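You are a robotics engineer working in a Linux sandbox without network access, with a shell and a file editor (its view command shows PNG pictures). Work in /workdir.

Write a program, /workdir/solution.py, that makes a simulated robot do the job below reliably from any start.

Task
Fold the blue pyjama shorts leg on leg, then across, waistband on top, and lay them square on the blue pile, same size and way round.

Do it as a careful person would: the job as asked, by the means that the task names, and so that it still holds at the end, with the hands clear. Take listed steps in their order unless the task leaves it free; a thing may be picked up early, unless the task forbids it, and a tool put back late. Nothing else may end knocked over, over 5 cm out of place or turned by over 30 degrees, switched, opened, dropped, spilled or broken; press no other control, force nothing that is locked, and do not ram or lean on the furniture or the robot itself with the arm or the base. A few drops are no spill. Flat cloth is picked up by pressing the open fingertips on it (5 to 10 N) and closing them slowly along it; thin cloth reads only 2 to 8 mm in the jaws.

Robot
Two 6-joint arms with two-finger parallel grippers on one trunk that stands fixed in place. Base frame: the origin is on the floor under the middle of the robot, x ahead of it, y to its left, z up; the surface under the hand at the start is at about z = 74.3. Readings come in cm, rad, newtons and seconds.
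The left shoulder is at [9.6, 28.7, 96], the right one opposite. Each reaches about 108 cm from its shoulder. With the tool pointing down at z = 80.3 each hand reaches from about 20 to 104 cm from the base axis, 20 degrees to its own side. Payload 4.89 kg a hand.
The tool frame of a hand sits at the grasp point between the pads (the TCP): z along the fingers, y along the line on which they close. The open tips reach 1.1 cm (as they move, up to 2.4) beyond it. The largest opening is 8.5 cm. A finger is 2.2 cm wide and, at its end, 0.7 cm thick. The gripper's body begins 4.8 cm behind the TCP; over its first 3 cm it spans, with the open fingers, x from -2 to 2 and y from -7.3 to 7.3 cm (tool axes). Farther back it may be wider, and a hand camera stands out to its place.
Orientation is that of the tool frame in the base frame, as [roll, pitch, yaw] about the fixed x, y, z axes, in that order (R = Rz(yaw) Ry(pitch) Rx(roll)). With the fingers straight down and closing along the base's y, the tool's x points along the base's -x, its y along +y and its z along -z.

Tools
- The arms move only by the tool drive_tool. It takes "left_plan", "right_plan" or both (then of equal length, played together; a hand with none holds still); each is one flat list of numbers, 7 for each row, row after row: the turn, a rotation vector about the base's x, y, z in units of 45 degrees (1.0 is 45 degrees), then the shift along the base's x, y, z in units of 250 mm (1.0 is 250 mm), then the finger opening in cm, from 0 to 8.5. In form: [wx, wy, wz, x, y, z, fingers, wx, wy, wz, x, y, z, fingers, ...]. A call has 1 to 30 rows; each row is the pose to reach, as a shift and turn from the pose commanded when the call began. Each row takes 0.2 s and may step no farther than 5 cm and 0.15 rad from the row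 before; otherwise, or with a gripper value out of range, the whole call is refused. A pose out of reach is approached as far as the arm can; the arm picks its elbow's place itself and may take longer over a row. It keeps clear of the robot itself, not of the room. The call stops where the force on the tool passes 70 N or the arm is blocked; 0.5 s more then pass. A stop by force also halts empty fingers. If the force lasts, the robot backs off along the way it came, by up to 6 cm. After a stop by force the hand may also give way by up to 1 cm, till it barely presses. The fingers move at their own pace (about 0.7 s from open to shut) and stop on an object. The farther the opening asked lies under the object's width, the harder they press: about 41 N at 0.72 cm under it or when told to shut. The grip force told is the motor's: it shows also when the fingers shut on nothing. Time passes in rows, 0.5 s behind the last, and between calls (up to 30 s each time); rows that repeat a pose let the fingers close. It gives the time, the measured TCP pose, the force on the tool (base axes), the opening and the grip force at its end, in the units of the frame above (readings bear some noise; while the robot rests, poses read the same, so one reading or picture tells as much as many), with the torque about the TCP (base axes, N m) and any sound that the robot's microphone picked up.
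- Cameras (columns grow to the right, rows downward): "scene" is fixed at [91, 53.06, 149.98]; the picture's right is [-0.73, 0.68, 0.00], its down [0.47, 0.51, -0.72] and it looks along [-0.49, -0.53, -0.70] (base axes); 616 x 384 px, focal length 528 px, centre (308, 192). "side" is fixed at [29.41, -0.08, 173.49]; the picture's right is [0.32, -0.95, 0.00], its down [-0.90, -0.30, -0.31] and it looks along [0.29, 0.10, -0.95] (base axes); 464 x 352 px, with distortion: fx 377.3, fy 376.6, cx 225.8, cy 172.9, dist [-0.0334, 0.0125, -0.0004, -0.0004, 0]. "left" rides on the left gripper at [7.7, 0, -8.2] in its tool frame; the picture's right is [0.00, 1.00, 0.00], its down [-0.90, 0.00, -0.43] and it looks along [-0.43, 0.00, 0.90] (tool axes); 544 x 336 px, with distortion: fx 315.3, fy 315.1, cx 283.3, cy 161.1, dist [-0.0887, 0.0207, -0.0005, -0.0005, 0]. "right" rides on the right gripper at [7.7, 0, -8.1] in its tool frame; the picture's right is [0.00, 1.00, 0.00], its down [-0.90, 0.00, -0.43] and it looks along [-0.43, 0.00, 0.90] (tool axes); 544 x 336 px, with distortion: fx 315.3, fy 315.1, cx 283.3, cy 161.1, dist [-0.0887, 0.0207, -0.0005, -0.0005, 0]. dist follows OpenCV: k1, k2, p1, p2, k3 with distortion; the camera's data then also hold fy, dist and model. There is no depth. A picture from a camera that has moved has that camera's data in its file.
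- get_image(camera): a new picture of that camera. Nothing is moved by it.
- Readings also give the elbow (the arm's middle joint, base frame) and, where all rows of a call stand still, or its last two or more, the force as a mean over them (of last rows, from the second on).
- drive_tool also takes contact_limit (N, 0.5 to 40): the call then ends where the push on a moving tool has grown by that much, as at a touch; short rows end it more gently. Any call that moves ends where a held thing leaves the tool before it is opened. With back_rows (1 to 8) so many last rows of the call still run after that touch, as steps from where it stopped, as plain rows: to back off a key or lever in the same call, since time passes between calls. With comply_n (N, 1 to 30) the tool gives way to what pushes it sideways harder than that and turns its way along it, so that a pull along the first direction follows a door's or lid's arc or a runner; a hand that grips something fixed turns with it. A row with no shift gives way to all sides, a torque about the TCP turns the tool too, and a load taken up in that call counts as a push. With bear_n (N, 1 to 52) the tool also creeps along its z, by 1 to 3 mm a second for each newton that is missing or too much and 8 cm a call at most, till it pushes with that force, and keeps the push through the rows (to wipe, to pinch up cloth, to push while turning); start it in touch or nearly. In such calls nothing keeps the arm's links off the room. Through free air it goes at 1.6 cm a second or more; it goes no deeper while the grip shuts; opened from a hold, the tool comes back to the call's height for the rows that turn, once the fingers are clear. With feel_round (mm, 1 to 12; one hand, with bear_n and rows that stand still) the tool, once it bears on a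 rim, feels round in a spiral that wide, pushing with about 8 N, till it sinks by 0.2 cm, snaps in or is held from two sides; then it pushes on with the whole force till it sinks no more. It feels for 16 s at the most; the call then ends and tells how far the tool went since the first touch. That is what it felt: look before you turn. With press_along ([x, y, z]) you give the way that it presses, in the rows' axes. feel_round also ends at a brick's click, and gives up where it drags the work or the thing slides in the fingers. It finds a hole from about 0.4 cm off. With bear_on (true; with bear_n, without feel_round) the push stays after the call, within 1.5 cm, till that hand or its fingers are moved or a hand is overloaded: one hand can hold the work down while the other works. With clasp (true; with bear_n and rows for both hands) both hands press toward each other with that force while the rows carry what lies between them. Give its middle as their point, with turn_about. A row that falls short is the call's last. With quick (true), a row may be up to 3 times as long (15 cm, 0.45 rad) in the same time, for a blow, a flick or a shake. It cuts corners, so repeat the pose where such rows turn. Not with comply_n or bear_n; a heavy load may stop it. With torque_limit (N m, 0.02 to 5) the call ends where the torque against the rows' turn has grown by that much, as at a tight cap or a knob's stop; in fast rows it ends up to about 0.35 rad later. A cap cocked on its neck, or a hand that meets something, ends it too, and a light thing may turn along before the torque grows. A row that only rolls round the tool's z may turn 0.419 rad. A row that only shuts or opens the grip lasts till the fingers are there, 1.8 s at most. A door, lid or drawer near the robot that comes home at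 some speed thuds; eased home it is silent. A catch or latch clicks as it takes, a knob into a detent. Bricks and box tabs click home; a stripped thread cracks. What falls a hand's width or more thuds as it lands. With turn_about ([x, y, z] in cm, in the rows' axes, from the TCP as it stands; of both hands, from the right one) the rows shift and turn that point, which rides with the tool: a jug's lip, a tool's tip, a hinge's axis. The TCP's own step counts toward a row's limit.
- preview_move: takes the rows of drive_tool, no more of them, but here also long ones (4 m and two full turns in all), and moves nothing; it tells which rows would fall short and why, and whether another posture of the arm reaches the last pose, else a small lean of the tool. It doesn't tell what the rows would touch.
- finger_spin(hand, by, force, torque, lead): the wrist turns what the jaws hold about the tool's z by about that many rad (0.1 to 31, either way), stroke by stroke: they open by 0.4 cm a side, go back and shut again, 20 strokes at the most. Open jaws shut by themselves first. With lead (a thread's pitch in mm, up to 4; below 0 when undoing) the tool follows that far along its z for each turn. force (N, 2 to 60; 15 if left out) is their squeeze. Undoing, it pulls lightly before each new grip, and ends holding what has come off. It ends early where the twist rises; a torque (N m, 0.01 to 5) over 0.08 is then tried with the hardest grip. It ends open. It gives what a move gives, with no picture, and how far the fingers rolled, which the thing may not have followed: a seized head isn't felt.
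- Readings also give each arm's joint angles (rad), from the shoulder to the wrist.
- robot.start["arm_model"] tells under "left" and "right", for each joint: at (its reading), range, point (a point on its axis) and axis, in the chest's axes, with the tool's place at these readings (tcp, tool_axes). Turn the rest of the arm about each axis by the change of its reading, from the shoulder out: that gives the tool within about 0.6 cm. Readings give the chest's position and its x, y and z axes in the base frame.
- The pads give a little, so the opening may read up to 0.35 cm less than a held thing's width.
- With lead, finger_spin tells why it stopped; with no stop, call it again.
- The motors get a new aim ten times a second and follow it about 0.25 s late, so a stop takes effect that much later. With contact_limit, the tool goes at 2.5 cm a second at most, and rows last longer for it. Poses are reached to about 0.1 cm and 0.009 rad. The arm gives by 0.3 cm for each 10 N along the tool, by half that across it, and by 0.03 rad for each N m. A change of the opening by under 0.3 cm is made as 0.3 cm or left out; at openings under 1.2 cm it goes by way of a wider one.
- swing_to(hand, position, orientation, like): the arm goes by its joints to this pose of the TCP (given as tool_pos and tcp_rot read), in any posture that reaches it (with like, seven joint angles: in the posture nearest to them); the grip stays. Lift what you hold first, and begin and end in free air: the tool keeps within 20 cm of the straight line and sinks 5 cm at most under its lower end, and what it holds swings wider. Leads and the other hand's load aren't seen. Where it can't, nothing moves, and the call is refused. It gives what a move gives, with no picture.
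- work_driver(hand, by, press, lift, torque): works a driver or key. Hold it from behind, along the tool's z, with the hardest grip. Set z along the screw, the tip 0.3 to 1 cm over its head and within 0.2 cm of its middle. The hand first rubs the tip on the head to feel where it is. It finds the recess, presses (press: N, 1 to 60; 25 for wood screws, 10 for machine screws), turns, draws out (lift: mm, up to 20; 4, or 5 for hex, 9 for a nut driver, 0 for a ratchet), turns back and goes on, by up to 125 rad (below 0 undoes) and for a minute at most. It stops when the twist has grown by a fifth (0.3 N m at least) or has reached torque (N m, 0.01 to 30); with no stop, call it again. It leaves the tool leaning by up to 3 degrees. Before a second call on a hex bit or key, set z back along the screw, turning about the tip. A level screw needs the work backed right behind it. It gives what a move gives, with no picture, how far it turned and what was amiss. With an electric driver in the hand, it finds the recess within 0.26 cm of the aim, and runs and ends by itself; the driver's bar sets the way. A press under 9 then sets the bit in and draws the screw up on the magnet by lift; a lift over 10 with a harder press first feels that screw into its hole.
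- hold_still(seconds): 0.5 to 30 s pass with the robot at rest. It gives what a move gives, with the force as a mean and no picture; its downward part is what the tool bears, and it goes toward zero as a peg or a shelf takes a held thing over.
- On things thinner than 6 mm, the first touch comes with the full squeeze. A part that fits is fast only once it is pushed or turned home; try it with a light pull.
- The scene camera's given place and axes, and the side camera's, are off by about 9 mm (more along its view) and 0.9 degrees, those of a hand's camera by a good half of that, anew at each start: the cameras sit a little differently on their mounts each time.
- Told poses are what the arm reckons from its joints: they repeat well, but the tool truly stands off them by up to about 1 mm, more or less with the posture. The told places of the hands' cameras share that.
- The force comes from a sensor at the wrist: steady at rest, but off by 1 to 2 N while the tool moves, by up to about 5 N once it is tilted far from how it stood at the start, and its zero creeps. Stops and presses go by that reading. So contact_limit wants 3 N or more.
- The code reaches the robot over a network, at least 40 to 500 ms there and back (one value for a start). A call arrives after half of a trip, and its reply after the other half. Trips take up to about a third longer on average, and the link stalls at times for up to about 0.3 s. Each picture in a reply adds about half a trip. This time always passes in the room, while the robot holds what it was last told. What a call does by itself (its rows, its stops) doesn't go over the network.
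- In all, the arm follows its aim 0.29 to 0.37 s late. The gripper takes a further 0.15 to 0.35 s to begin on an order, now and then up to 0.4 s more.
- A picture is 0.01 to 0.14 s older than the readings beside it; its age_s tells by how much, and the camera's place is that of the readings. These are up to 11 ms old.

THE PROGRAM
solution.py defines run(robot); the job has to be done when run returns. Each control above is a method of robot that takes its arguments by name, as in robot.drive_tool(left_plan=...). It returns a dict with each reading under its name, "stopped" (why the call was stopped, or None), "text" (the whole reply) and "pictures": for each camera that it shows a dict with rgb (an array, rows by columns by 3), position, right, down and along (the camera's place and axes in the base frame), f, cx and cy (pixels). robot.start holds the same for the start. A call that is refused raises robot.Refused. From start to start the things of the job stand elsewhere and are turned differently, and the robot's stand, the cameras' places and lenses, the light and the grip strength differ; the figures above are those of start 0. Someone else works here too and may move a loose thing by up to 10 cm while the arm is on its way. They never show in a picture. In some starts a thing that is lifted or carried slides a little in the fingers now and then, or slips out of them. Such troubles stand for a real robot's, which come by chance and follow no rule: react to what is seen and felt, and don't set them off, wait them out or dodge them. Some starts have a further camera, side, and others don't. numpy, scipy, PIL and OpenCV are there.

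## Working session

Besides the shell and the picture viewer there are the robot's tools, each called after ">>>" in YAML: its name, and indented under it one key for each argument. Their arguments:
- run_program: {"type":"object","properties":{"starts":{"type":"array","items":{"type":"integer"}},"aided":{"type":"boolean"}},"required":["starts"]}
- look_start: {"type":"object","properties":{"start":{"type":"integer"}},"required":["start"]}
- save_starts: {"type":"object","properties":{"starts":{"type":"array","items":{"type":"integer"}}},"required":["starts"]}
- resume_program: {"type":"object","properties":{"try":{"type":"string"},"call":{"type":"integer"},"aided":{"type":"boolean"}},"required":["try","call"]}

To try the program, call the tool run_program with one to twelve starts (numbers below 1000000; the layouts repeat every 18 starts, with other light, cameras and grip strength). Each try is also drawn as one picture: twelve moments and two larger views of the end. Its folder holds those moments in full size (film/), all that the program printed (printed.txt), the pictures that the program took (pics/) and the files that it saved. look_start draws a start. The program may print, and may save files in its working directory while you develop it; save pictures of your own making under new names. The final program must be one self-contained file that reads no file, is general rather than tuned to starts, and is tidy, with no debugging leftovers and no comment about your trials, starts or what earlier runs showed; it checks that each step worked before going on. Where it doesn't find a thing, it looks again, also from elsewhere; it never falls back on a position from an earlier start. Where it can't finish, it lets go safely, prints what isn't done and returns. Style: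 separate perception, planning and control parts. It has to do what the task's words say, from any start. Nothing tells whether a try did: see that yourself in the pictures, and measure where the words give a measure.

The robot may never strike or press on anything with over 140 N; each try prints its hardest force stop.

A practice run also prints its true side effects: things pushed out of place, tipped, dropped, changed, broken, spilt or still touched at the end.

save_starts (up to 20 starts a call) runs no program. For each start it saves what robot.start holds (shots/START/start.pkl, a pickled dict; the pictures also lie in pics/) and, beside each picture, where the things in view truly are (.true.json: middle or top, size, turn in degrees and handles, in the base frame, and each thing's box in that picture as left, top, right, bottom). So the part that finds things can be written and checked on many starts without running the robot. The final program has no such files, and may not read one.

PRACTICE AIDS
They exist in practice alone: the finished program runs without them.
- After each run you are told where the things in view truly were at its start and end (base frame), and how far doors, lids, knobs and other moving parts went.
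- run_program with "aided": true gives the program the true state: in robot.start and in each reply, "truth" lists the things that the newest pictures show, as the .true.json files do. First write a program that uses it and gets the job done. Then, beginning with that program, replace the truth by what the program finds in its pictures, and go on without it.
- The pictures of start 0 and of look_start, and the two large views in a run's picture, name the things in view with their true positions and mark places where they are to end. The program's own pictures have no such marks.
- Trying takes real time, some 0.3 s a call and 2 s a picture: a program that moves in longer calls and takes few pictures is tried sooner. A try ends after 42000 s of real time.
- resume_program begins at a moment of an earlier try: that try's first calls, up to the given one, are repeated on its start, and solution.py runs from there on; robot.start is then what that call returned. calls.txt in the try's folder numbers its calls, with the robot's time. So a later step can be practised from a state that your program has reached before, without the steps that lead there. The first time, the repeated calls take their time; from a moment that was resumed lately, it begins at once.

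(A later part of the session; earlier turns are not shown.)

View /workdir/dev/m.jpg

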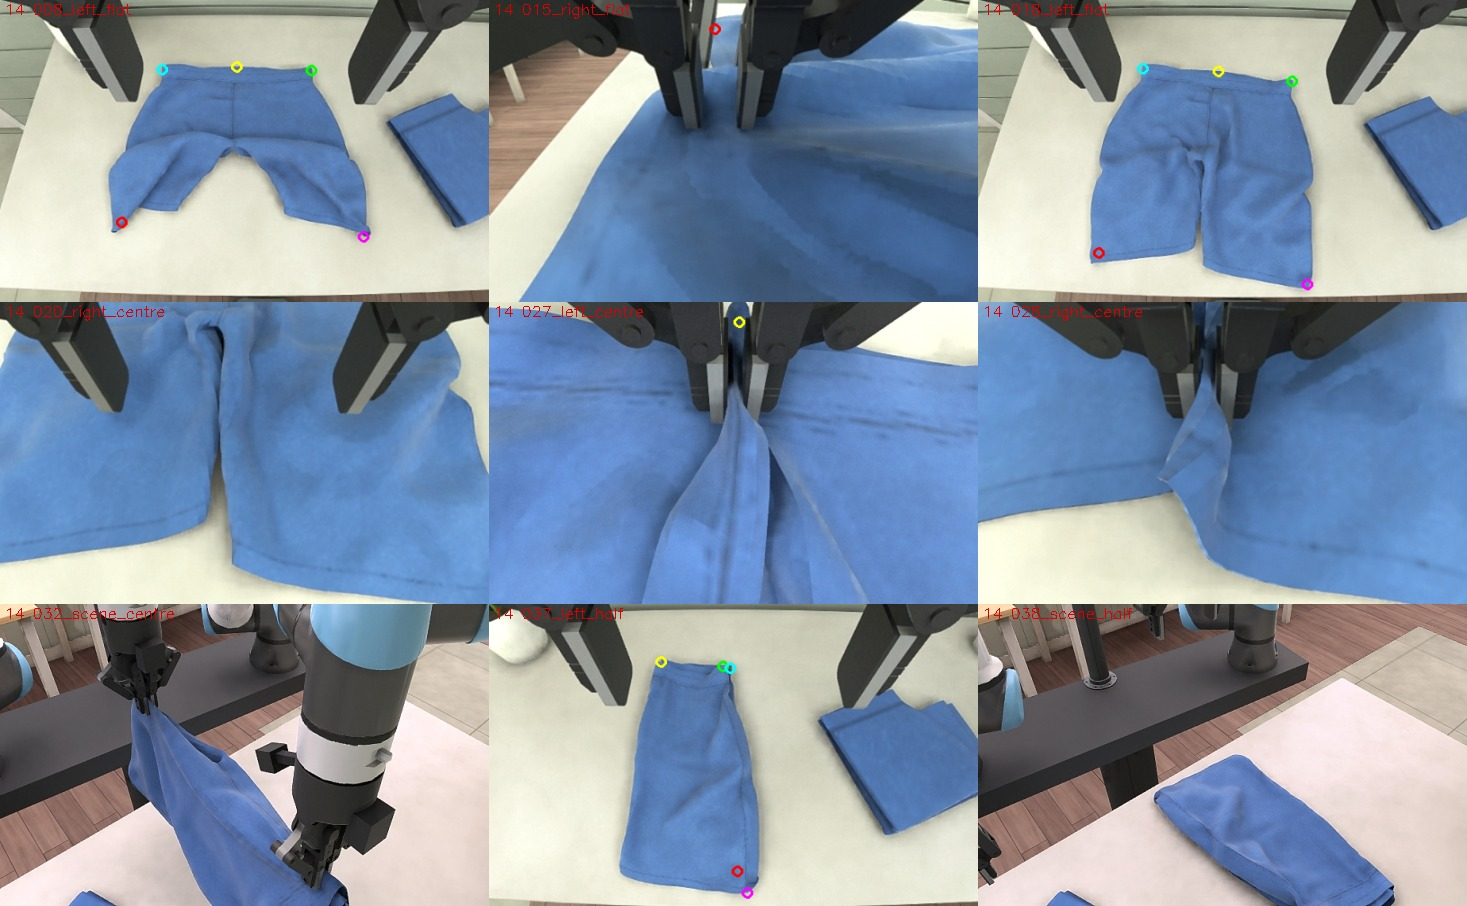

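```bash
cd /workdir; ls dev dev/src
```

```text
dev:
base.py
core.py
dry.py
e1.py
e10.py
e11.py
e12.py
e13.py
e2.py
e3.py
e4.py
e5.py
e6.py
e7.py
e8.py
e9.py
lg.py
lib.py
lib2.py
m.jpg
m.py
m1.jpg
mk.py
mkr.py
o.py
ort.py
p.py
raw.py
scene0.jpg
scene1.jpg
sheet.py
side0.jpg
side1.jpg
src
src_009
t1.py
t2.py
t3.py
t4.py
t5.py
t6.py
tail.py
truths.py
vis.py
why.py
x.py
x2.py

dev/src:
1_model.py
2_perception.py
3_planning.py
4_control.py
5_task.py
```

```bash
cd /workdir/dev; cat src/1_model.py src/2_perception.py
```

```text
"""Fold the pyjama shorts leg on leg, then across, and lay them on the pile.

Lengths are in cm, angles in degrees, forces in newtons; places are in the base frame.
"""
from dataclasses import dataclass
from itertools import product

import cv2
import numpy as np
from scipy.optimize import least_squares
from scipy.spatial import cKDTree
from scipy.spatial.transform import Rotation

HANDS = ("left", "right")
OTHER = {"left": "right", "right": "left"}
SIDE = {"left": 1, "right": -1}


class Setback(Exception):
    """A step did not have the effect that it should have had."""


# ======================================================================================
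# Geometry, and models of the garment and the robot
# ======================================================================================

def unit(v):
    return v / np.linalg.norm(v, axis=-1, keepdims=True)


def distance(p, q):
    return np.linalg.norm(np.subtract(p, q), axis=-1)


def toward(angle):
    return np.array([np.cos(np.radians(angle)), np.sin(np.radians(angle))])


def bearing(v):
    return np.degrees(np.arctan2(v[1], v[0]))


def wrap(angle, about=0.0):
    return (angle - about + 180) % 360 - 180 + about


@dataclass
class Frame:
    """A place and a heading on the table. Its axes are 'ahead' and 'left'."""
    origin: np.ndarray
    heading: float

    @property
    def axes(self):
        return np.array([toward(self.heading), toward(self.heading + 90)])

    def world(self, points):
        return self.origin + np.asarray(points) @ self.axes

    def local(self, points):
        return (points - self.origin) @ self.axes.T

    def moved(self, ahead, left=0.0):
        return Frame(self.world((ahead, left)), self.heading)

    def blend(self, other, share):
        return Frame(self.origin + share * (other.origin - self.origin),
                     self.heading + share * wrap(other.heading - self.heading))


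def trace(polygon, spacing=0.2):
    """Evenly spaced points round a polygon."""
    return np.vstack([np.linspace(p, q, int(distance(p, q) / spacing) + 1, endpoint=False)
                      for p, q in zip(polygon, np.roll(polygon, -1, axis=0))])


# Outlines of the shorts, from the corner where the waistband meets the lengthwise fold.
# 'Ahead' points from the hems to the waistband.
HALVED = np.array([(0, 0), (0, -19), (-4, -19), (-15, -24), (-26.7, -27.3), (-46.5, -29.5),
                   (-48, -5), (-29, 0)])
FOLDED = np.array([(0, 0), (-0.2, -19.1), (-4, -19.2), (-7.2, -21), (-7.1, -28.7), (-8.4, -30.3),
                   (-23.5, -29), (-27, -27.4), (-27.5, -25), (-26.6, 0.2)])

# A pose is an array: the point between the fingertips, the yaw (at 0 the camera is on the
# robot's side of the hand), the lean (where the fingers point, as a level vector in degrees)
# and the opening.
XY, Z, TIP, YAW, LEAN, GAP = slice(0, 2), 2, slice(0, 3), 3, slice(4, 6), 6
OPEN = 8.5
DOWN = np.diag([-1.0, 1.0, -1.0])
CAMERA = np.array([7.7, 0.0, -8.2])
ARM_BASE = {hand: np.array([6.0, 42.0 * SIDE[hand], 96.0]) for hand in HANDS}
UPPER_ARM, FOREARM, WRIST_OFFSET, WRIST_LINK, TOOL_LENGTH = 42.5, 39.2, 13.4, 10.0, 24.2


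def pose(xy, z, yaw, lean=(0, 0), gap=0.0):
    return np.array([*xy, z, yaw, *lean, gap], float)


def shifted(old, by=(0, 0), up=0.0, gap=None):
    return pose(old[XY] + by, old[Z] + up, old[YAW], old[LEAN], old[GAP] if gap is None else gap)


def tip_reach(gap):
    """How far the fingertips stand beyond the TCP; they swing on a parallel linkage."""
    return np.sqrt(5.7 ** 2 - (gap / 2 - 0.6) ** 2) - 3.3


def lean_matrix(lean):
    return Rotation.from_rotvec(lean @ [[0, -1, 0], [1, 0, 0]], degrees=True).as_matrix()


def tool_frame(poses):
    """TCP and tool axes of one pose or of many."""
    yaw = Rotation.from_rotvec(poses[..., YAW, None] * [0, 0, 1], degrees=True).as_matrix()
    axes = lean_matrix(poses[..., LEAN]) @ yaw @ DOWN
    return poses[..., TIP] - axes[..., 2] * tip_reach(poses[..., GAP, None]), axes


def arm_bearing(hand, xy):
    """Direction of the plane in which an arm bends when its wrist is over xy."""
    way = xy - ARM_BASE[hand][XY]
    return bearing(way) + SIDE[hand] * np.degrees(np.arcsin(min(1, WRIST_OFFSET / np.hypot(*way))))


def pose_of_tool(hand, tcp, axes, gap):
    fingers = axes[:, 2]
    lean = toward(bearing(fingers)) * np.degrees(np.arccos(np.clip(-fingers[Z], -1, 1)))
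    yaw = bearing(-(lean_matrix(lean).T @ axes)[:, 0])
    tip = tcp + fingers * tip_reach(gap)
    return pose(tip[XY], tip[Z], wrap(yaw, arm_bearing(hand, tip[XY])), lean, gap)


class Posture:
    """An arm at a series of poses: its stretch, its wrist roll, and its body as balls."""

    def __init__(self, hand, poses):
        tcp, axes = tool_frame(np.atleast_2d(poses))
        base, fingers, up = ARM_BASE[hand], axes[..., 2], np.array([0.0, 0.0, 1.0])
        wrist = tcp - TOOL_LENGTH * fingers
        out = np.array([[*toward(arm_bearing(hand, w[XY])), 0] for w in wrist])
        outboard = SIDE[hand] * np.cross(up, out)
        link = SIDE[hand] * unit(np.cross(fingers, outboard))
        knuckle = wrist - WRIST_LINK * link
        cuff = knuckle + WRIST_OFFSET * outboard
        self.stretch = distance(cuff, base)
        self.roll = np.degrees(np.arctan2((link * axes[..., 1]).sum(1), -(link * axes[..., 0]).sum(1)))
        bend = (UPPER_ARM ** 2 + self.stretch ** 2 - FOREARM ** 2) / (2 * UPPER_ARM * self.stretch)
        rise = np.arcsin((cuff - base)[:, Z] / self.stretch) + np.arccos(np.clip(bend, -1, 1))
        elbow = base + UPPER_ARM * (np.cos(rise)[:, None] * out + np.sin(rise)[:, None] * up)
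        camera = tcp + axes @ CAMERA
        links = [(base - WRIST_OFFSET * outboard, elbow - WRIST_OFFSET * outboard, 6.0, 9),
                 (elbow - (WRIST_OFFSET + 2) * outboard, elbow, 6.0, 4),
                 (elbow, cuff, 5.0, 9),
                 (cuff + 2 * outboard, knuckle, 4.5, 4),
                 (knuckle - 2 * link, wrist, 4.5, 4),
                 (wrist - 2 * fingers, tcp - 9 * fingers, 4.5, 5),
                 (tcp + axes @ [0, -5, -6], tcp + axes @ [0, 5, -6], 2.5, 4),
                 (camera, camera - 2 * fingers, 3.0, 2)]
        self.balls = np.concatenate([np.linspace(p, q, n, axis=1) for p, q, _, n in links], axis=1)
        self.radii = np.concatenate([np.full(n, radius) for _, _, radius, n in links])


# ======================================================================================
# Perception
# ======================================================================================

def disc(radius):
    return cv2.getStructuringElement(cv2.MORPH_ELLIPSE, (2 * radius + 1, 2 * radius + 1))


def grid(low, high, cell):
    x, y = np.meshgrid(np.arange(low[0], high[0], cell), np.arange(low[1], high[1], cell),
                       indexing="ij")
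    return np.dstack([x, y])


class View:
    """A picture from a hand camera: where it shows cloth, and where the robot is in the way."""

    def __init__(self, picture, hand, poses, mount):
        self.lens = np.array([[picture["f"], 0, picture["cx"]],
                              [0, picture.get("fy", picture["f"]), picture["cy"]], [0, 0, 1]], float)
        self.distortion = np.array(picture.get("dist", np.zeros(5)), float)
        self.told_eye = np.array(picture["position"], float)
        self.told_axes = np.column_stack([picture[k] for k in ("right", "down", "along")])
        self.correct(mount)
        self.hand = hand
        rgb = cv2.GaussianBlur(picture["rgb"].astype(np.float32), (0, 0), 0.8)
        pale = rgb[rgb[..., 0] >= np.percentile(rgb[..., 0], 90)]
        self.rgb = rgb / np.median(pale, axis=0)
        red, blue = self.rgb[..., 0], self.rgb[..., 2]
        self.cloth = cv2.morphologyEx(np.uint8(blue - red > 0.16 * (blue + red + 0.05)),
                                      cv2.MORPH_OPEN, disc(1))
        self.clear = self._clear_of_robot(hand, poses, doubt=0.4 if mount.any() else 0.8)

    def correct(self, mount):
        """Allow for the camera's shift and turn on its mount."""
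        self.eye = self.told_eye + self.told_axes @ mount[:3]
        self.axes = self.told_axes @ Rotation.from_rotvec(mount[3:], degrees=True).as_matrix()

    def _clear_of_robot(self, hand, poses, doubt):
        clear = np.zeros_like(self.cloth)
        clear[2:-2, 2:-2] = 1
        tcp, axes = tool_frame(poses[hand])
        gap = poses[hand][GAP]
        for side in (1, -1):
            finger = [(x, side * (gap / 2 + y), z)
                      for z, half, thick in ((tip_reach(gap) + doubt, 1.1, 1.0), (-5, 1.8, 3.2))
                      for x in (-half - doubt, half + doubt) for y in (-doubt, thick + doubt)]
            pixels = self.project(tcp + finger @ axes.T)
            cv2.fillConvexPoly(clear, cv2.convexHull(pixels.astype(np.int32)), 0)
        arm = Posture(OTHER[hand], poses[OTHER[hand]])
        shell = unit(np.array([d for d in product((-1.0, 0, 1), repeat=3) if any(d)]))
        for ball, radius in zip(arm.balls[0], arm.radii + 1):
            if (ball - self.eye) @ self.axes[:, 2] > radius + 3:
                pixels = self.project(ball + radius * shell)
                cv2.fillConvexPoly(clear, cv2.convexHull(pixels.astype(np.int32)), 0)
        return clear

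    def project(self, points):
        seen = (points - self.eye) @ self.axes
        x, y = np.moveaxis(np.clip(seen[..., :2] / np.maximum(seen[..., 2:], 1e-3), -2, 2), -1, 0)
        k1, k2, p1, p2, k3 = self.distortion
        r = x * x + y * y
        gain = 1 + r * (k1 + r * (k2 + r * k3))
        bent = np.stack([x * gain + 2 * p1 * x * y + p2 * (r + 2 * x * x),
                         y * gain + 2 * p2 * x * y + p1 * (r + 2 * y * y)], axis=-1)
        return bent * self.lens.diagonal()[:2] + self.lens[:2, 2]

    def sample(self, image, places, z):
        """The image's values at a grid of places on the level z."""
        pixels = self.project(np.dstack([places, np.full(places.shape[:2], z)]))
        return cv2.remap(np.float32(image), np.float32(pixels), None, cv2.INTER_LINEAR)

    def edge_rays(self):
        """Rays in the camera's axes to the visible edges of cloth."""
        edge = self.cloth - cv2.erode(self.cloth, disc(1))
        rows, columns = np.nonzero(edge & cv2.erode(self.clear, disc(2)))
        if len(rows) < 50:
            return np.empty((0, 3))
        flat = cv2.undistortPoints(np.float64(np.c_[columns, rows])[:, None], self.lens, self.distortion)
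        return np.c_[flat[:, 0], np.ones(len(flat))]

    def locate(self, rays, z):
        rays = rays @ self.axes.T
        return self.eye[XY] + rays[:, XY] * (z - self.eye[Z]) / rays[:, Z, None]


def estimate_mount(groups, z):
    """A camera's error on its mount. The views of a group share their eye, so they must agree."""
    groups = [[(view, view.edge_rays()) for view in group] for group in groups]
    pairs = [(a, b) for group in groups for a, b in product(group, group)
             if a is not b and len(a[1]) and len(b[1])]
    mount = np.zeros(6)

    def misfit(trial, matches):
        errors = [trial / 0.5]
        for view, rays, other, other_rays, normals in matches:
            view.correct(trial)
            other.correct(trial)
            errors.append(3 * ((view.locate(rays, z) - other.locate(other_rays, z)) * normals).sum(1))
        return np.concatenate(errors)

    for gate in (2.5, 1.5, 0.8, 0.4, 0.25):
        matches = []
        for (view, rays), (other, other_rays) in pairs:
            view.correct(mount)
            other.correct(mount)
            points, edge = view.locate(rays[::4], z), other.locate(other_rays, z)
            gaps, near = cKDTree(edge).query(points, k=12)
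            shared = other.sample(other.clear, points[None], z)[0] > 0.9
            good = shared & (gaps[:, 0] < gate)
            if good.sum() < 0.4 * shared.sum() - 5:
                raise Setback("the pictures for the calibration disagree")
            spread = edge[near[good]] - edge[near[good]].mean(1, keepdims=True)
            normals = np.linalg.eigh(spread.transpose(0, 2, 1) @ spread)[1][..., 0]
            matches.append((view, rays[::4][good], other, other_rays[near[good, 0]], normals))
        mount = least_squares(misfit, mount, args=(matches,)).x
    return mount


@dataclass
class Corner:
    tip: np.ndarray
    inward: float       # bearing of the bisector
    angle: float        # between the two edges

    def inset(self, depth):
        return self.tip + depth * toward(self.inward)


@dataclass
class Patch:
    """A connected piece of cloth as seen from above."""
    points: np.ndarray  # fill it, one to a cell
    edge: np.ndarray    # those on its visible outline
    whole: bool         # no part of the outline is hidden
    CELL = 0.2

    @property
    def area(self):
        return len(self.points) * self.CELL ** 2

    @property
    def middle(self):
        return self.points.mean(0)

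    def corner(self, outward, near=None):
        """The corner that stands out farthest along a bearing."""
        points = self.points if near is None else self.points[distance(self.points, near) < 14]
        if len(points) == 0:
            raise Setback("the corner is not where it was")
        for _ in range(2):
            extent = points @ toward(outward)
            tip = points[(extent > extent.max() - 0.3) & (distance(points, points[extent.argmax()]) < 2)].mean(0)
            around = self.points[distance(self.points, tip) < 6]
            outward = bearing(tip - around.mean(0))
            points = around[distance(around, tip) < 3]
        return Corner(tip, wrap(outward + 180), 360 * len(around) * self.CELL ** 2 / (np.pi * 6 ** 2))

    def straight_side(self, outward):
        """The corners at the ends of the longest straight side that roughly faces a bearing, and its length."""
        sides = []
        for heading in outward + np.arange(-24, 25, 2):
            out, along = Frame(np.zeros(2), heading).local(self.points).T
            band = out > out.max() - 2.5
            sides.append((len(np.unique(along[band].round())), heading, self.points[band][along[band].argsort()]))
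        length, heading, band = max(sides, key=lambda side: side[0])
        return self.corner(heading - 45, band[0]), self.corner(heading + 45, band[-1]), length


def find_patches(views, z, middle, radius, without=None):
    """The pieces of cloth round a place, largest first; a polygon may be left out."""
    low = np.asarray(middle) - radius
    places = grid(low, low + 2 * np.asarray(radius), Patch.CELL)
    votes, weights = np.zeros(places.shape[:2]), np.zeros(places.shape[:2])
    for view in views:
        cloth, clear = np.moveaxis(view.sample(np.dstack([view.cloth, view.clear]), places, z), -1, 0)
        slant = distance(places, view.eye[XY]) / (view.eye[Z] - z)
        weight = (clear > 0.99) / (0.1 + slant ** 2) ** 2
        votes += weight * cloth
        weights += weight
    mask = np.uint8(votes > weights / 2)
    if without is not None:
        cv2.fillPoly(mask, [np.int32((without - low)[:, ::-1] / Patch.CELL)], 0)
    mask = cv2.morphologyEx(mask, cv2.MORPH_OPEN, disc(1))
    hidden = cv2.dilate(np.uint8(weights == 0), disc(2), borderType=cv2.BORDER_CONSTANT, borderValue=1)
    patches = []
    for contour in cv2.findContours(mask, cv2.RETR_EXTERNAL, cv2.CHAIN_APPROX_NONE)[0]:
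        if cv2.contourArea(contour) * Patch.CELL ** 2 > 20:
            inside = cv2.drawContours(np.zeros_like(mask), [contour], 0, 1, cv2.FILLED) & mask
            rim = contour[:, 0, 1], contour[:, 0, 0]
            seen = hidden[rim] == 0
            patches.append(Patch(places[inside > 0], places[rim][seen], seen.mean() > 0.98))
    return sorted(patches, key=lambda patch: -patch.area)


def fit_outline(outline, patch, headings=range(0, 360, 30)):
    """The frame that lays a model outline best on a patch, and the mean gap that remains."""
    model, edge = trace(outline, 0.7), cKDTree(patch.edge)
    fits = []
    for heading in headings:
        frame = Frame(np.zeros(2), heading)
        frame.origin = patch.middle - frame.world(model.mean(0))
        for scale in np.geomspace(6, 0.5, 30):
            gaps, near = edge.query(frame.world(model))
            weight = 1 / (1 + (gaps / scale) ** 2)
            centre, target = (np.average(p, axis=0, weights=weight) for p in (model, patch.edge[near]))
            m = (weight * (model - centre).T) @ (patch.edge[near] - target)
            frame = Frame(np.zeros(2), bearing([m[0, 0] + m[1, 1], m[0, 1] - m[1, 0]]))
            frame.origin = target - frame.world(centre)
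        fits.append((frame, np.minimum(gaps, 3).mean()))
    return min(fits, key=lambda fit: fit[1])


def find_table_edges(views, z, inside):
    """The table's front edge as a frame that points across the table, and the table's depth."""
    places = grid((5, inside[1] - 50), (150, inside[1] + 50), 0.5)
    front, back = [], []
    for view in views:
        usable = view.clear & (1 - cv2.dilate(view.cloth, disc(14)))
        shade, seen = np.moveaxis(view.sample(np.dstack([view.rgb[..., 2], usable]), places, z), -1, 0)
        step = np.abs(np.log((shade[4:] + 0.02) / (shade[:-4] + 0.02))) > 0.2
        step &= (seen[4:] > 0.99) & (seen[:-4] > 0.99)
        for column in range(places.shape[1]):
            hits = places[2:-2, column][step[:, column]]
            front.extend(hits[hits[:, 0] < inside[0]][-1:] - [1, 0])
            back.extend(hits[hits[:, 0] > inside[0]][:1] + [1, 0])
    if min(len(front), len(back)) < 60:
        raise Setback("the table's edges are not in view")

    def best_line(points, heading):
        offsets = np.sort(np.array(points) @ toward(heading))
        counts = np.searchsorted(offsets, offsets + 1.5) - np.arange(len(offsets))
        return counts.max(), heading, offsets[counts.argmax() + counts.max() // 2]

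    _, heading, offset = max(best_line(front, heading) for heading in np.arange(-30, 30, 0.5))
    return Frame(offset * toward(heading), heading), best_line(back, heading)[2] - offset


def find_plants(views, z, front, depth):
    """Places on the table above which every view that covers them shows leaves."""
    places = front.world(grid((0, -110), (depth, 130), 1.0))
    free = np.zeros(places.shape[:2], bool)
    leafy = {hand: free.copy() for hand in HANDS}
    for view in views:
        red, green, blue = np.moveaxis(cv2.blur(view.rgb, (5, 5)), -1, 0)
        leaves = np.uint8((green > 1.25 * blue) & (green > red) & (blue < 0.3))
        leaves = cv2.dilate(cv2.morphologyEx(leaves, cv2.MORPH_OPEN, disc(1)), disc(6))
        hit, seen = np.moveaxis(view.sample(np.dstack([leaves, view.clear]), places, z + 20), -1, 0)
        leafy[view.hand] |= (seen > 0.99) & (hit > 0.5)
        free |= (seen > 0.99) & (hit < 0.5)
    return places[leafy["left"] & leafy["right"] & ~free]
```

```bash
cd /workdir/dev; cat src/3_planning.py src/4_control.py
```

```text
# ======================================================================================
# Planning
# ======================================================================================

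MIN_STRETCH, MAX_STRETCH = 17.0, 79.0
MAX_ROLL = 168.0


def interpolate(start, moves, step):
    """Rows of poses for each hand that takes part, through a series of moves."""
    hands = [hand for hand in HANDS if any(hand in move for move in moves)]
    rows = {hand: [start[hand]] for hand in hands}
    for move in moves:
        legs = {hand: (rows[hand][-1], move.get(hand, rows[hand][-1])) for hand in hands}
        count = 1
        for a, b in legs.values():
            turn = np.linalg.norm((b - a)[YAW:GAP])
            travel = distance(tool_frame(a)[0], tool_frame(b)[0])
            count = max(count, int(np.ceil(max(travel / step, turn / 7.5))))
        for hand, (a, b) in legs.items():
            rows[hand].extend(np.linspace(a, b, count + 1)[1:])
    return {hand: np.array(poses[1:]) for hand, poses in rows.items()}


def within_reach(hand, wanted, limit=MAX_STRETCH):
    """The pose, with the fingers leant from or to the shoulder as far as the reach demands."""
    leans = sorted(range(-30, 81, 2), key=abs)
    options = np.tile(wanted, (len(leans), 1))
    options[:, LEAN] += np.outer(leans, unit(wanted[XY] - ARM_BASE[hand][XY]))
    stretch = Posture(hand, options).stretch
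    return options[np.abs(stretch - np.clip(stretch, MIN_STRETCH + 5, limit)).argmin()]


def viewpoint(xy, z, yaw, tilt, lean=(0, 0)):
    """The pose that has the camera at a place, looking `tilt` ahead of straight down."""
    aimed = pose(xy, z, yaw, (tilt - 25.6) * toward(yaw) + lean, OPEN)
    tcp, axes = tool_frame(aimed)
    aimed[TIP] += aimed[TIP] - (tcp + axes @ CAMERA)
    return aimed


def drawn_in(hand, poses, limit=MAX_STRETCH):
    """The poses, moved together toward the shoulder until all are in reach."""
    poses = np.array(poses)
    while Posture(hand, poses).stretch.max() > limit:
        poses[..., XY] += unit(ARM_BASE[hand][XY] - np.atleast_2d(poses)[0, XY])
    return poses


def plan_overview(z):
    """Moves that show the cameras the table from its front edge to its far left corner."""
    return [{hand: viewpoint((46, 27 * SIDE[hand]), z + 63, yaw, tilt) for hand, yaw in zip(HANDS, yaws)}
            for yaws, tilt in (((38, 58), 64), ((0, 0), 38), ((0, 0), 5))]


def plan_calibration(targets, z):
    """Groups of moves; within a group each camera turns about its own eye, above its target."""
    groups = []
    for height, aims in ((38, ((-85, 25), (-85, 0), (85, 0), (85, 25))), (25, ((85, 0), (-85, 0)))):
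        poses = {}
        for hand, xy in targets.items():
            out = arm_bearing(hand, xy)
            poses[hand] = drawn_in(hand, [viewpoint(xy, z + height, out + yaw, 10, lean * toward(out))
                                          for yaw, lean in aims])
        groups.append([dict(zip(poses, both)) for both in zip(*poses.values())])
    return groups


@dataclass
class Table:
    """The room that there is to work in."""
    z: float
    front: Frame            # on the front edge, level with the left end of the pile
    depth: float
    plants: np.ndarray

    def margin(self, start, moves):
        """The least room (cm) left by a series of moves: to the reach, the other arm and the room."""
        rows = interpolate(start, [{**start, **moves[0]}, *moves[1:]], 6)
        left, right = arms = [Posture(hand, rows[hand]) for hand in HANDS]
        apart = distance(left.balls[:, :, None], right.balls[:, None]) - left.radii[:, None] - right.radii
        margins = [apart.min() - 3]
        for arm in arms:
            margins += [MAX_STRETCH + 2 - arm.stretch.max(), arm.stretch.min() - MIN_STRETCH,
                        (MAX_ROLL - np.abs(arm.roll).max()) / 5,
                        (arm.balls[..., Z] - arm.radii).min() - self.z - 0.5,
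                        self.depth - 2 - (self.front.local(arm.balls[..., XY])[..., 0] + arm.radii).max()]
            if len(self.plants):
                beside = cKDTree(self.plants).query(arm.balls[..., XY])[0] - 6
                margins.append((np.maximum(beside, arm.balls[..., Z] - self.z - 55) - arm.radii).min())
        return min(margins)

    def choose(self, start, options):
        """The first series of moves that has room."""
        for moves in options:
            if self.margin(start, moves) >= 0:
                return moves
        raise Setback("the arms have no room for the next move")

    def at(self, hand, a, b, height, yaw, gap=0.0, lean=0.0):
        """A pose `a` beyond the front edge and `b` left of the pile, leant as the reach demands."""
        xy = self.front.world((a, b))
        return within_reach(hand, pose(xy, self.z + height, self.front.heading + yaw,
                                       lean * unit(xy - ARM_BASE[hand][XY]), gap))

    def above(self, hand, xy, height=42, yaw=0):
        """A pose from which a hand's camera looks down on a place."""
        yaw += self.front.heading
        wanted = viewpoint(xy - 0.25 * height * toward(yaw), self.z + height, yaw, 22)
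        return within_reach(hand, drawn_in(hand, wanted, MAX_STRETCH + 6))


def plan_grasps(table, start, wanted, flips=(0, 180)):
    """A move to hover over the wanted pinches, and the pinches, as little leant and turned as may be."""
    changes = sorted(product(flips, range(30, -41, -10), range(-75, 76, 15)),
                     key=lambda change: np.abs(change) @ (0.15, 1, 1.5))
    options = []
    for hand, p in wanted.items():
        yaws = [wrap(p[YAW] + flip + twist, arm_bearing(hand, p[XY])) for flip, _, twist in changes]
        poses = np.array([pose(p[XY], p[Z] + 0.02 * abs(lean), yaw, lean * toward(yaw), p[GAP])
                          for yaw, (_, lean, _) in zip(yaws, changes)])
        arm = Posture(hand, poses)
        usable = np.flatnonzero((arm.stretch < MAX_STRETCH + 1) & (np.abs(arm.roll) < MAX_ROLL - 10))
        options.append([(rank, poses[rank]) for rank in usable[:12]])
    choices = (dict(zip(wanted, (p for _, p in ranked)))
               for ranked in sorted(product(*options), key=lambda ranked: sum(r for r, _ in ranked)))
    return table.choose(start, ([{hand: within_reach(hand, shifted(p, up=12, gap=OPEN))
                                  for hand, p in grasps.items()}, grasps] for grasps in choices))


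def plan_line(table, middle, turn, span, height, yaw=35):
    """Both hands level, on a line that is turned by `turn` against the table's front edge."""
    return {hand: table.at(hand, *(middle + SIDE[hand] * span / 2 * toward(turn + 90)),
                           height, turn - SIDE[hand] * yaw) for hand in HANDS}


def plan_spread(table):
    """Where to lay the middle of the waistband and the right hem, so that both hands reach across."""
    def far_from(hand, place):
        return distance(table.front.world(place), ARM_BASE[hand][XY])

    waist = np.array([np.clip(37 - table.front.origin[0], 3, 12), 34.0])
    while waist[1] > 22 and far_from("right", waist + (2, 18)) > 96:
        waist[1] -= 1
    for length, swing in product(range(41, 30, -2), range(-8, 20, 2)):
        hem = waist + (1.5, -17.5) + length * toward(swing)
        if hem[1] > 7 and max(far_from(hand, hem) for hand in HANDS) < 100.5:
            break
    return waist, hem


# ======================================================================================
# Control
# ======================================================================================

GIVE = 0.03     # cm that the arm yields for each newton along the tool
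EMPTY = 0.05    # shut jaws that read less hold nothing


class Arms:
    """Drives the hands through poses, and reads their senses."""

    def __init__(self, robot):
        self.robot = robot
        self.reading = robot.start
        self.gap = {hand: OPEN for hand in HANDS}
        self.mount = {hand: np.zeros(6) for hand in HANDS}
        self.holding = set()

    def _tool(self, hand):
        return (np.array(self.reading[f"{hand}_tool_pos"], float),
                Rotation.from_euler("xyz", self.reading[f"{hand}_tcp_rot"]).as_matrix())

    @property
    def poses(self):
        return {hand: pose_of_tool(hand, *self._tool(hand), self.gap[hand]) for hand in HANDS}

    @property
    def span(self):
        return distance(*(p[TIP] for p in self.poses.values()))

    def push(self, hand):
        return self.reading[f"{hand}_contact_force"][Z]

    def thickness(self, hand):
        return self.reading[f"{hand}_opening"]

    def look(self, hand):
        picture = self.robot.get_image(camera=hand)["pictures"][hand]
        return View(picture, hand, self.poses, self.mount[hand])

    def _drive(self, rows, **options):
        plans = {}
        for hand, poses in rows.items():
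            (tcp, axes), (tcps, all_axes) = self._tool(hand), tool_frame(poses)
            turns = Rotation.from_matrix(all_axes @ axes.T).as_rotvec(degrees=True)
            plans[f"{hand}_plan"] = np.c_[turns / 45, (tcps - tcp) / 25, poses[:, GAP]].ravel().tolist()
        try:
            self.reading = self.robot.drive_tool(**plans, **options)
        except self.robot.Refused as refusal:
            raise Setback(f"a move was refused: {refusal}") from refusal
        self.gap.update({hand: poses[-1, GAP] for hand, poses in rows.items()})

    def check_grips(self):
        for hand in sorted(self.holding):
            if self.thickness(hand) < EMPTY:
                raise Setback(f"there is no cloth in the {hand} hand")

    def move(self, *moves, step=4.5):
        """Pass through the moves (poses by hand), and make sure that the hands arrive."""
        rows = interpolate(self.poses, moves, step)
        count = len(next(iter(rows.values())))
        wide_turn = any(np.ptp(poses[:, YAW:GAP], axis=0).sum() > 165 for poses in rows.values())
        for part in np.array_split(np.arange(count), np.ceil(count / (20 if wide_turn else 30))):
            self._drive({hand: poses[part] for hand, poses in rows.items()})
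            self.check_grips()
            for hand, poses in rows.items():
                miss = self.poses[hand] - poses[part[-1]]
                if np.linalg.norm(miss[TIP]) > 1.5:
                    raise Setback(f"the {hand} hand fell short ({self.reading['stopped']})")

    def feel(self, move, force=3.5):
        """Move slowly until something resists; tell whether it did."""
        self._drive({hand: poses[:30] for hand, poses in interpolate(self.poses, [move], 0.5).items()},
                    contact_limit=force)
        return bool(self.reading["stopped"])

    def press(self, targets, force, clearance):
        """Set the fingertips down near these poses and press with a force; returns the surfaces' heights."""
        self.move({hand: shifted(p, up=clearance + 3) for hand, p in targets.items()},
                  {hand: shifted(p, up=clearance) for hand, p in targets.items()}, step=3.5)
        rest = {hand: self.push(hand) for hand in targets}
        if clearance < 2.5:
            self.move(targets, step=0.7)
        for attempt in range(10):
            pushes = {hand: self.push(hand) - rest[hand] for hand in targets}
            amiss = {hand: push - force for hand, push in pushes.items() if abs(push - force) > 0.3 * force}
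            if not amiss:
                return {hand: self.poses[hand][Z] + GIVE * push for hand, push in pushes.items()}
            if clearance >= 2.5 and attempt % 3 == 0 and max(pushes.values()) < 1.5:
                self.feel({hand: shifted(p, up=-clearance) for hand, p in targets.items()})
            else:
                self.move({hand: shifted(self.poses[hand], up=1.2 * GIVE * excess)
                           for hand, excess in amiss.items()})
        raise Setback("the fingertips found nothing to press on")

    def pinch(self, grasps, force=6.5, clearance=2.0):
        """Press the open fingertips on the cloth and close them along it; returns the hands that missed."""
        self.press(grasps, force, clearance)
        pressed = {hand: self.poses[hand] for hand in grasps}
        rows = {hand: np.array([shifted(p, gap=gap) for gap in np.linspace(p[GAP], 1.6, 6)])
                for hand, p in pressed.items()}
        for poses in rows.values():
            poses[::2, YAW] += 0.8      # rows that only close the fingers would wait for them
        self._drive(rows)
        self.reading = self.robot.drive_tool(**{f"{hand}_plan": [0.0] * 7 for hand in grasps})
        self.gap.update(dict.fromkeys(grasps, 0.0))
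        missed = [hand for hand in grasps if self.thickness(hand) < EMPTY]
        self.holding |= set(grasps) - set(missed)
        if missed:
            self.move({hand: shifted(self.poses[hand], up=4) for hand in missed})
        return missed

    def tighten(self, longest, slack):
        """Draw the hands apart until the cloth between them is taut, then ease it."""
        left, right = self.poses.values()
        way = unit(left[XY] - right[XY])

        def apart(by):
            return {hand: shifted(p, SIDE[hand] * way * by / 2) for hand, p in self.poses.items()}

        if longest > self.span + 0.5 and self.feel(apart(longest - self.span), force=3):
            self.move(apart(-slack))
        self.check_grips()

    def release(self, ways, gap=4.0):
        """Open the fingers a little, slide them off the cloth along these bearings, and lift them."""
        self.holding -= set(ways)
        self.move({hand: shifted(self.poses[hand], gap=gap) for hand in ways})
        here = self.poses
        self.move(*({hand: within_reach(hand, shifted(here[hand], out * toward(way), up))
                     for hand, way in ways.items()} for out, up in ((1.5, 0.3), (3, 1), (3.5, 4), (3, 11))))
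```

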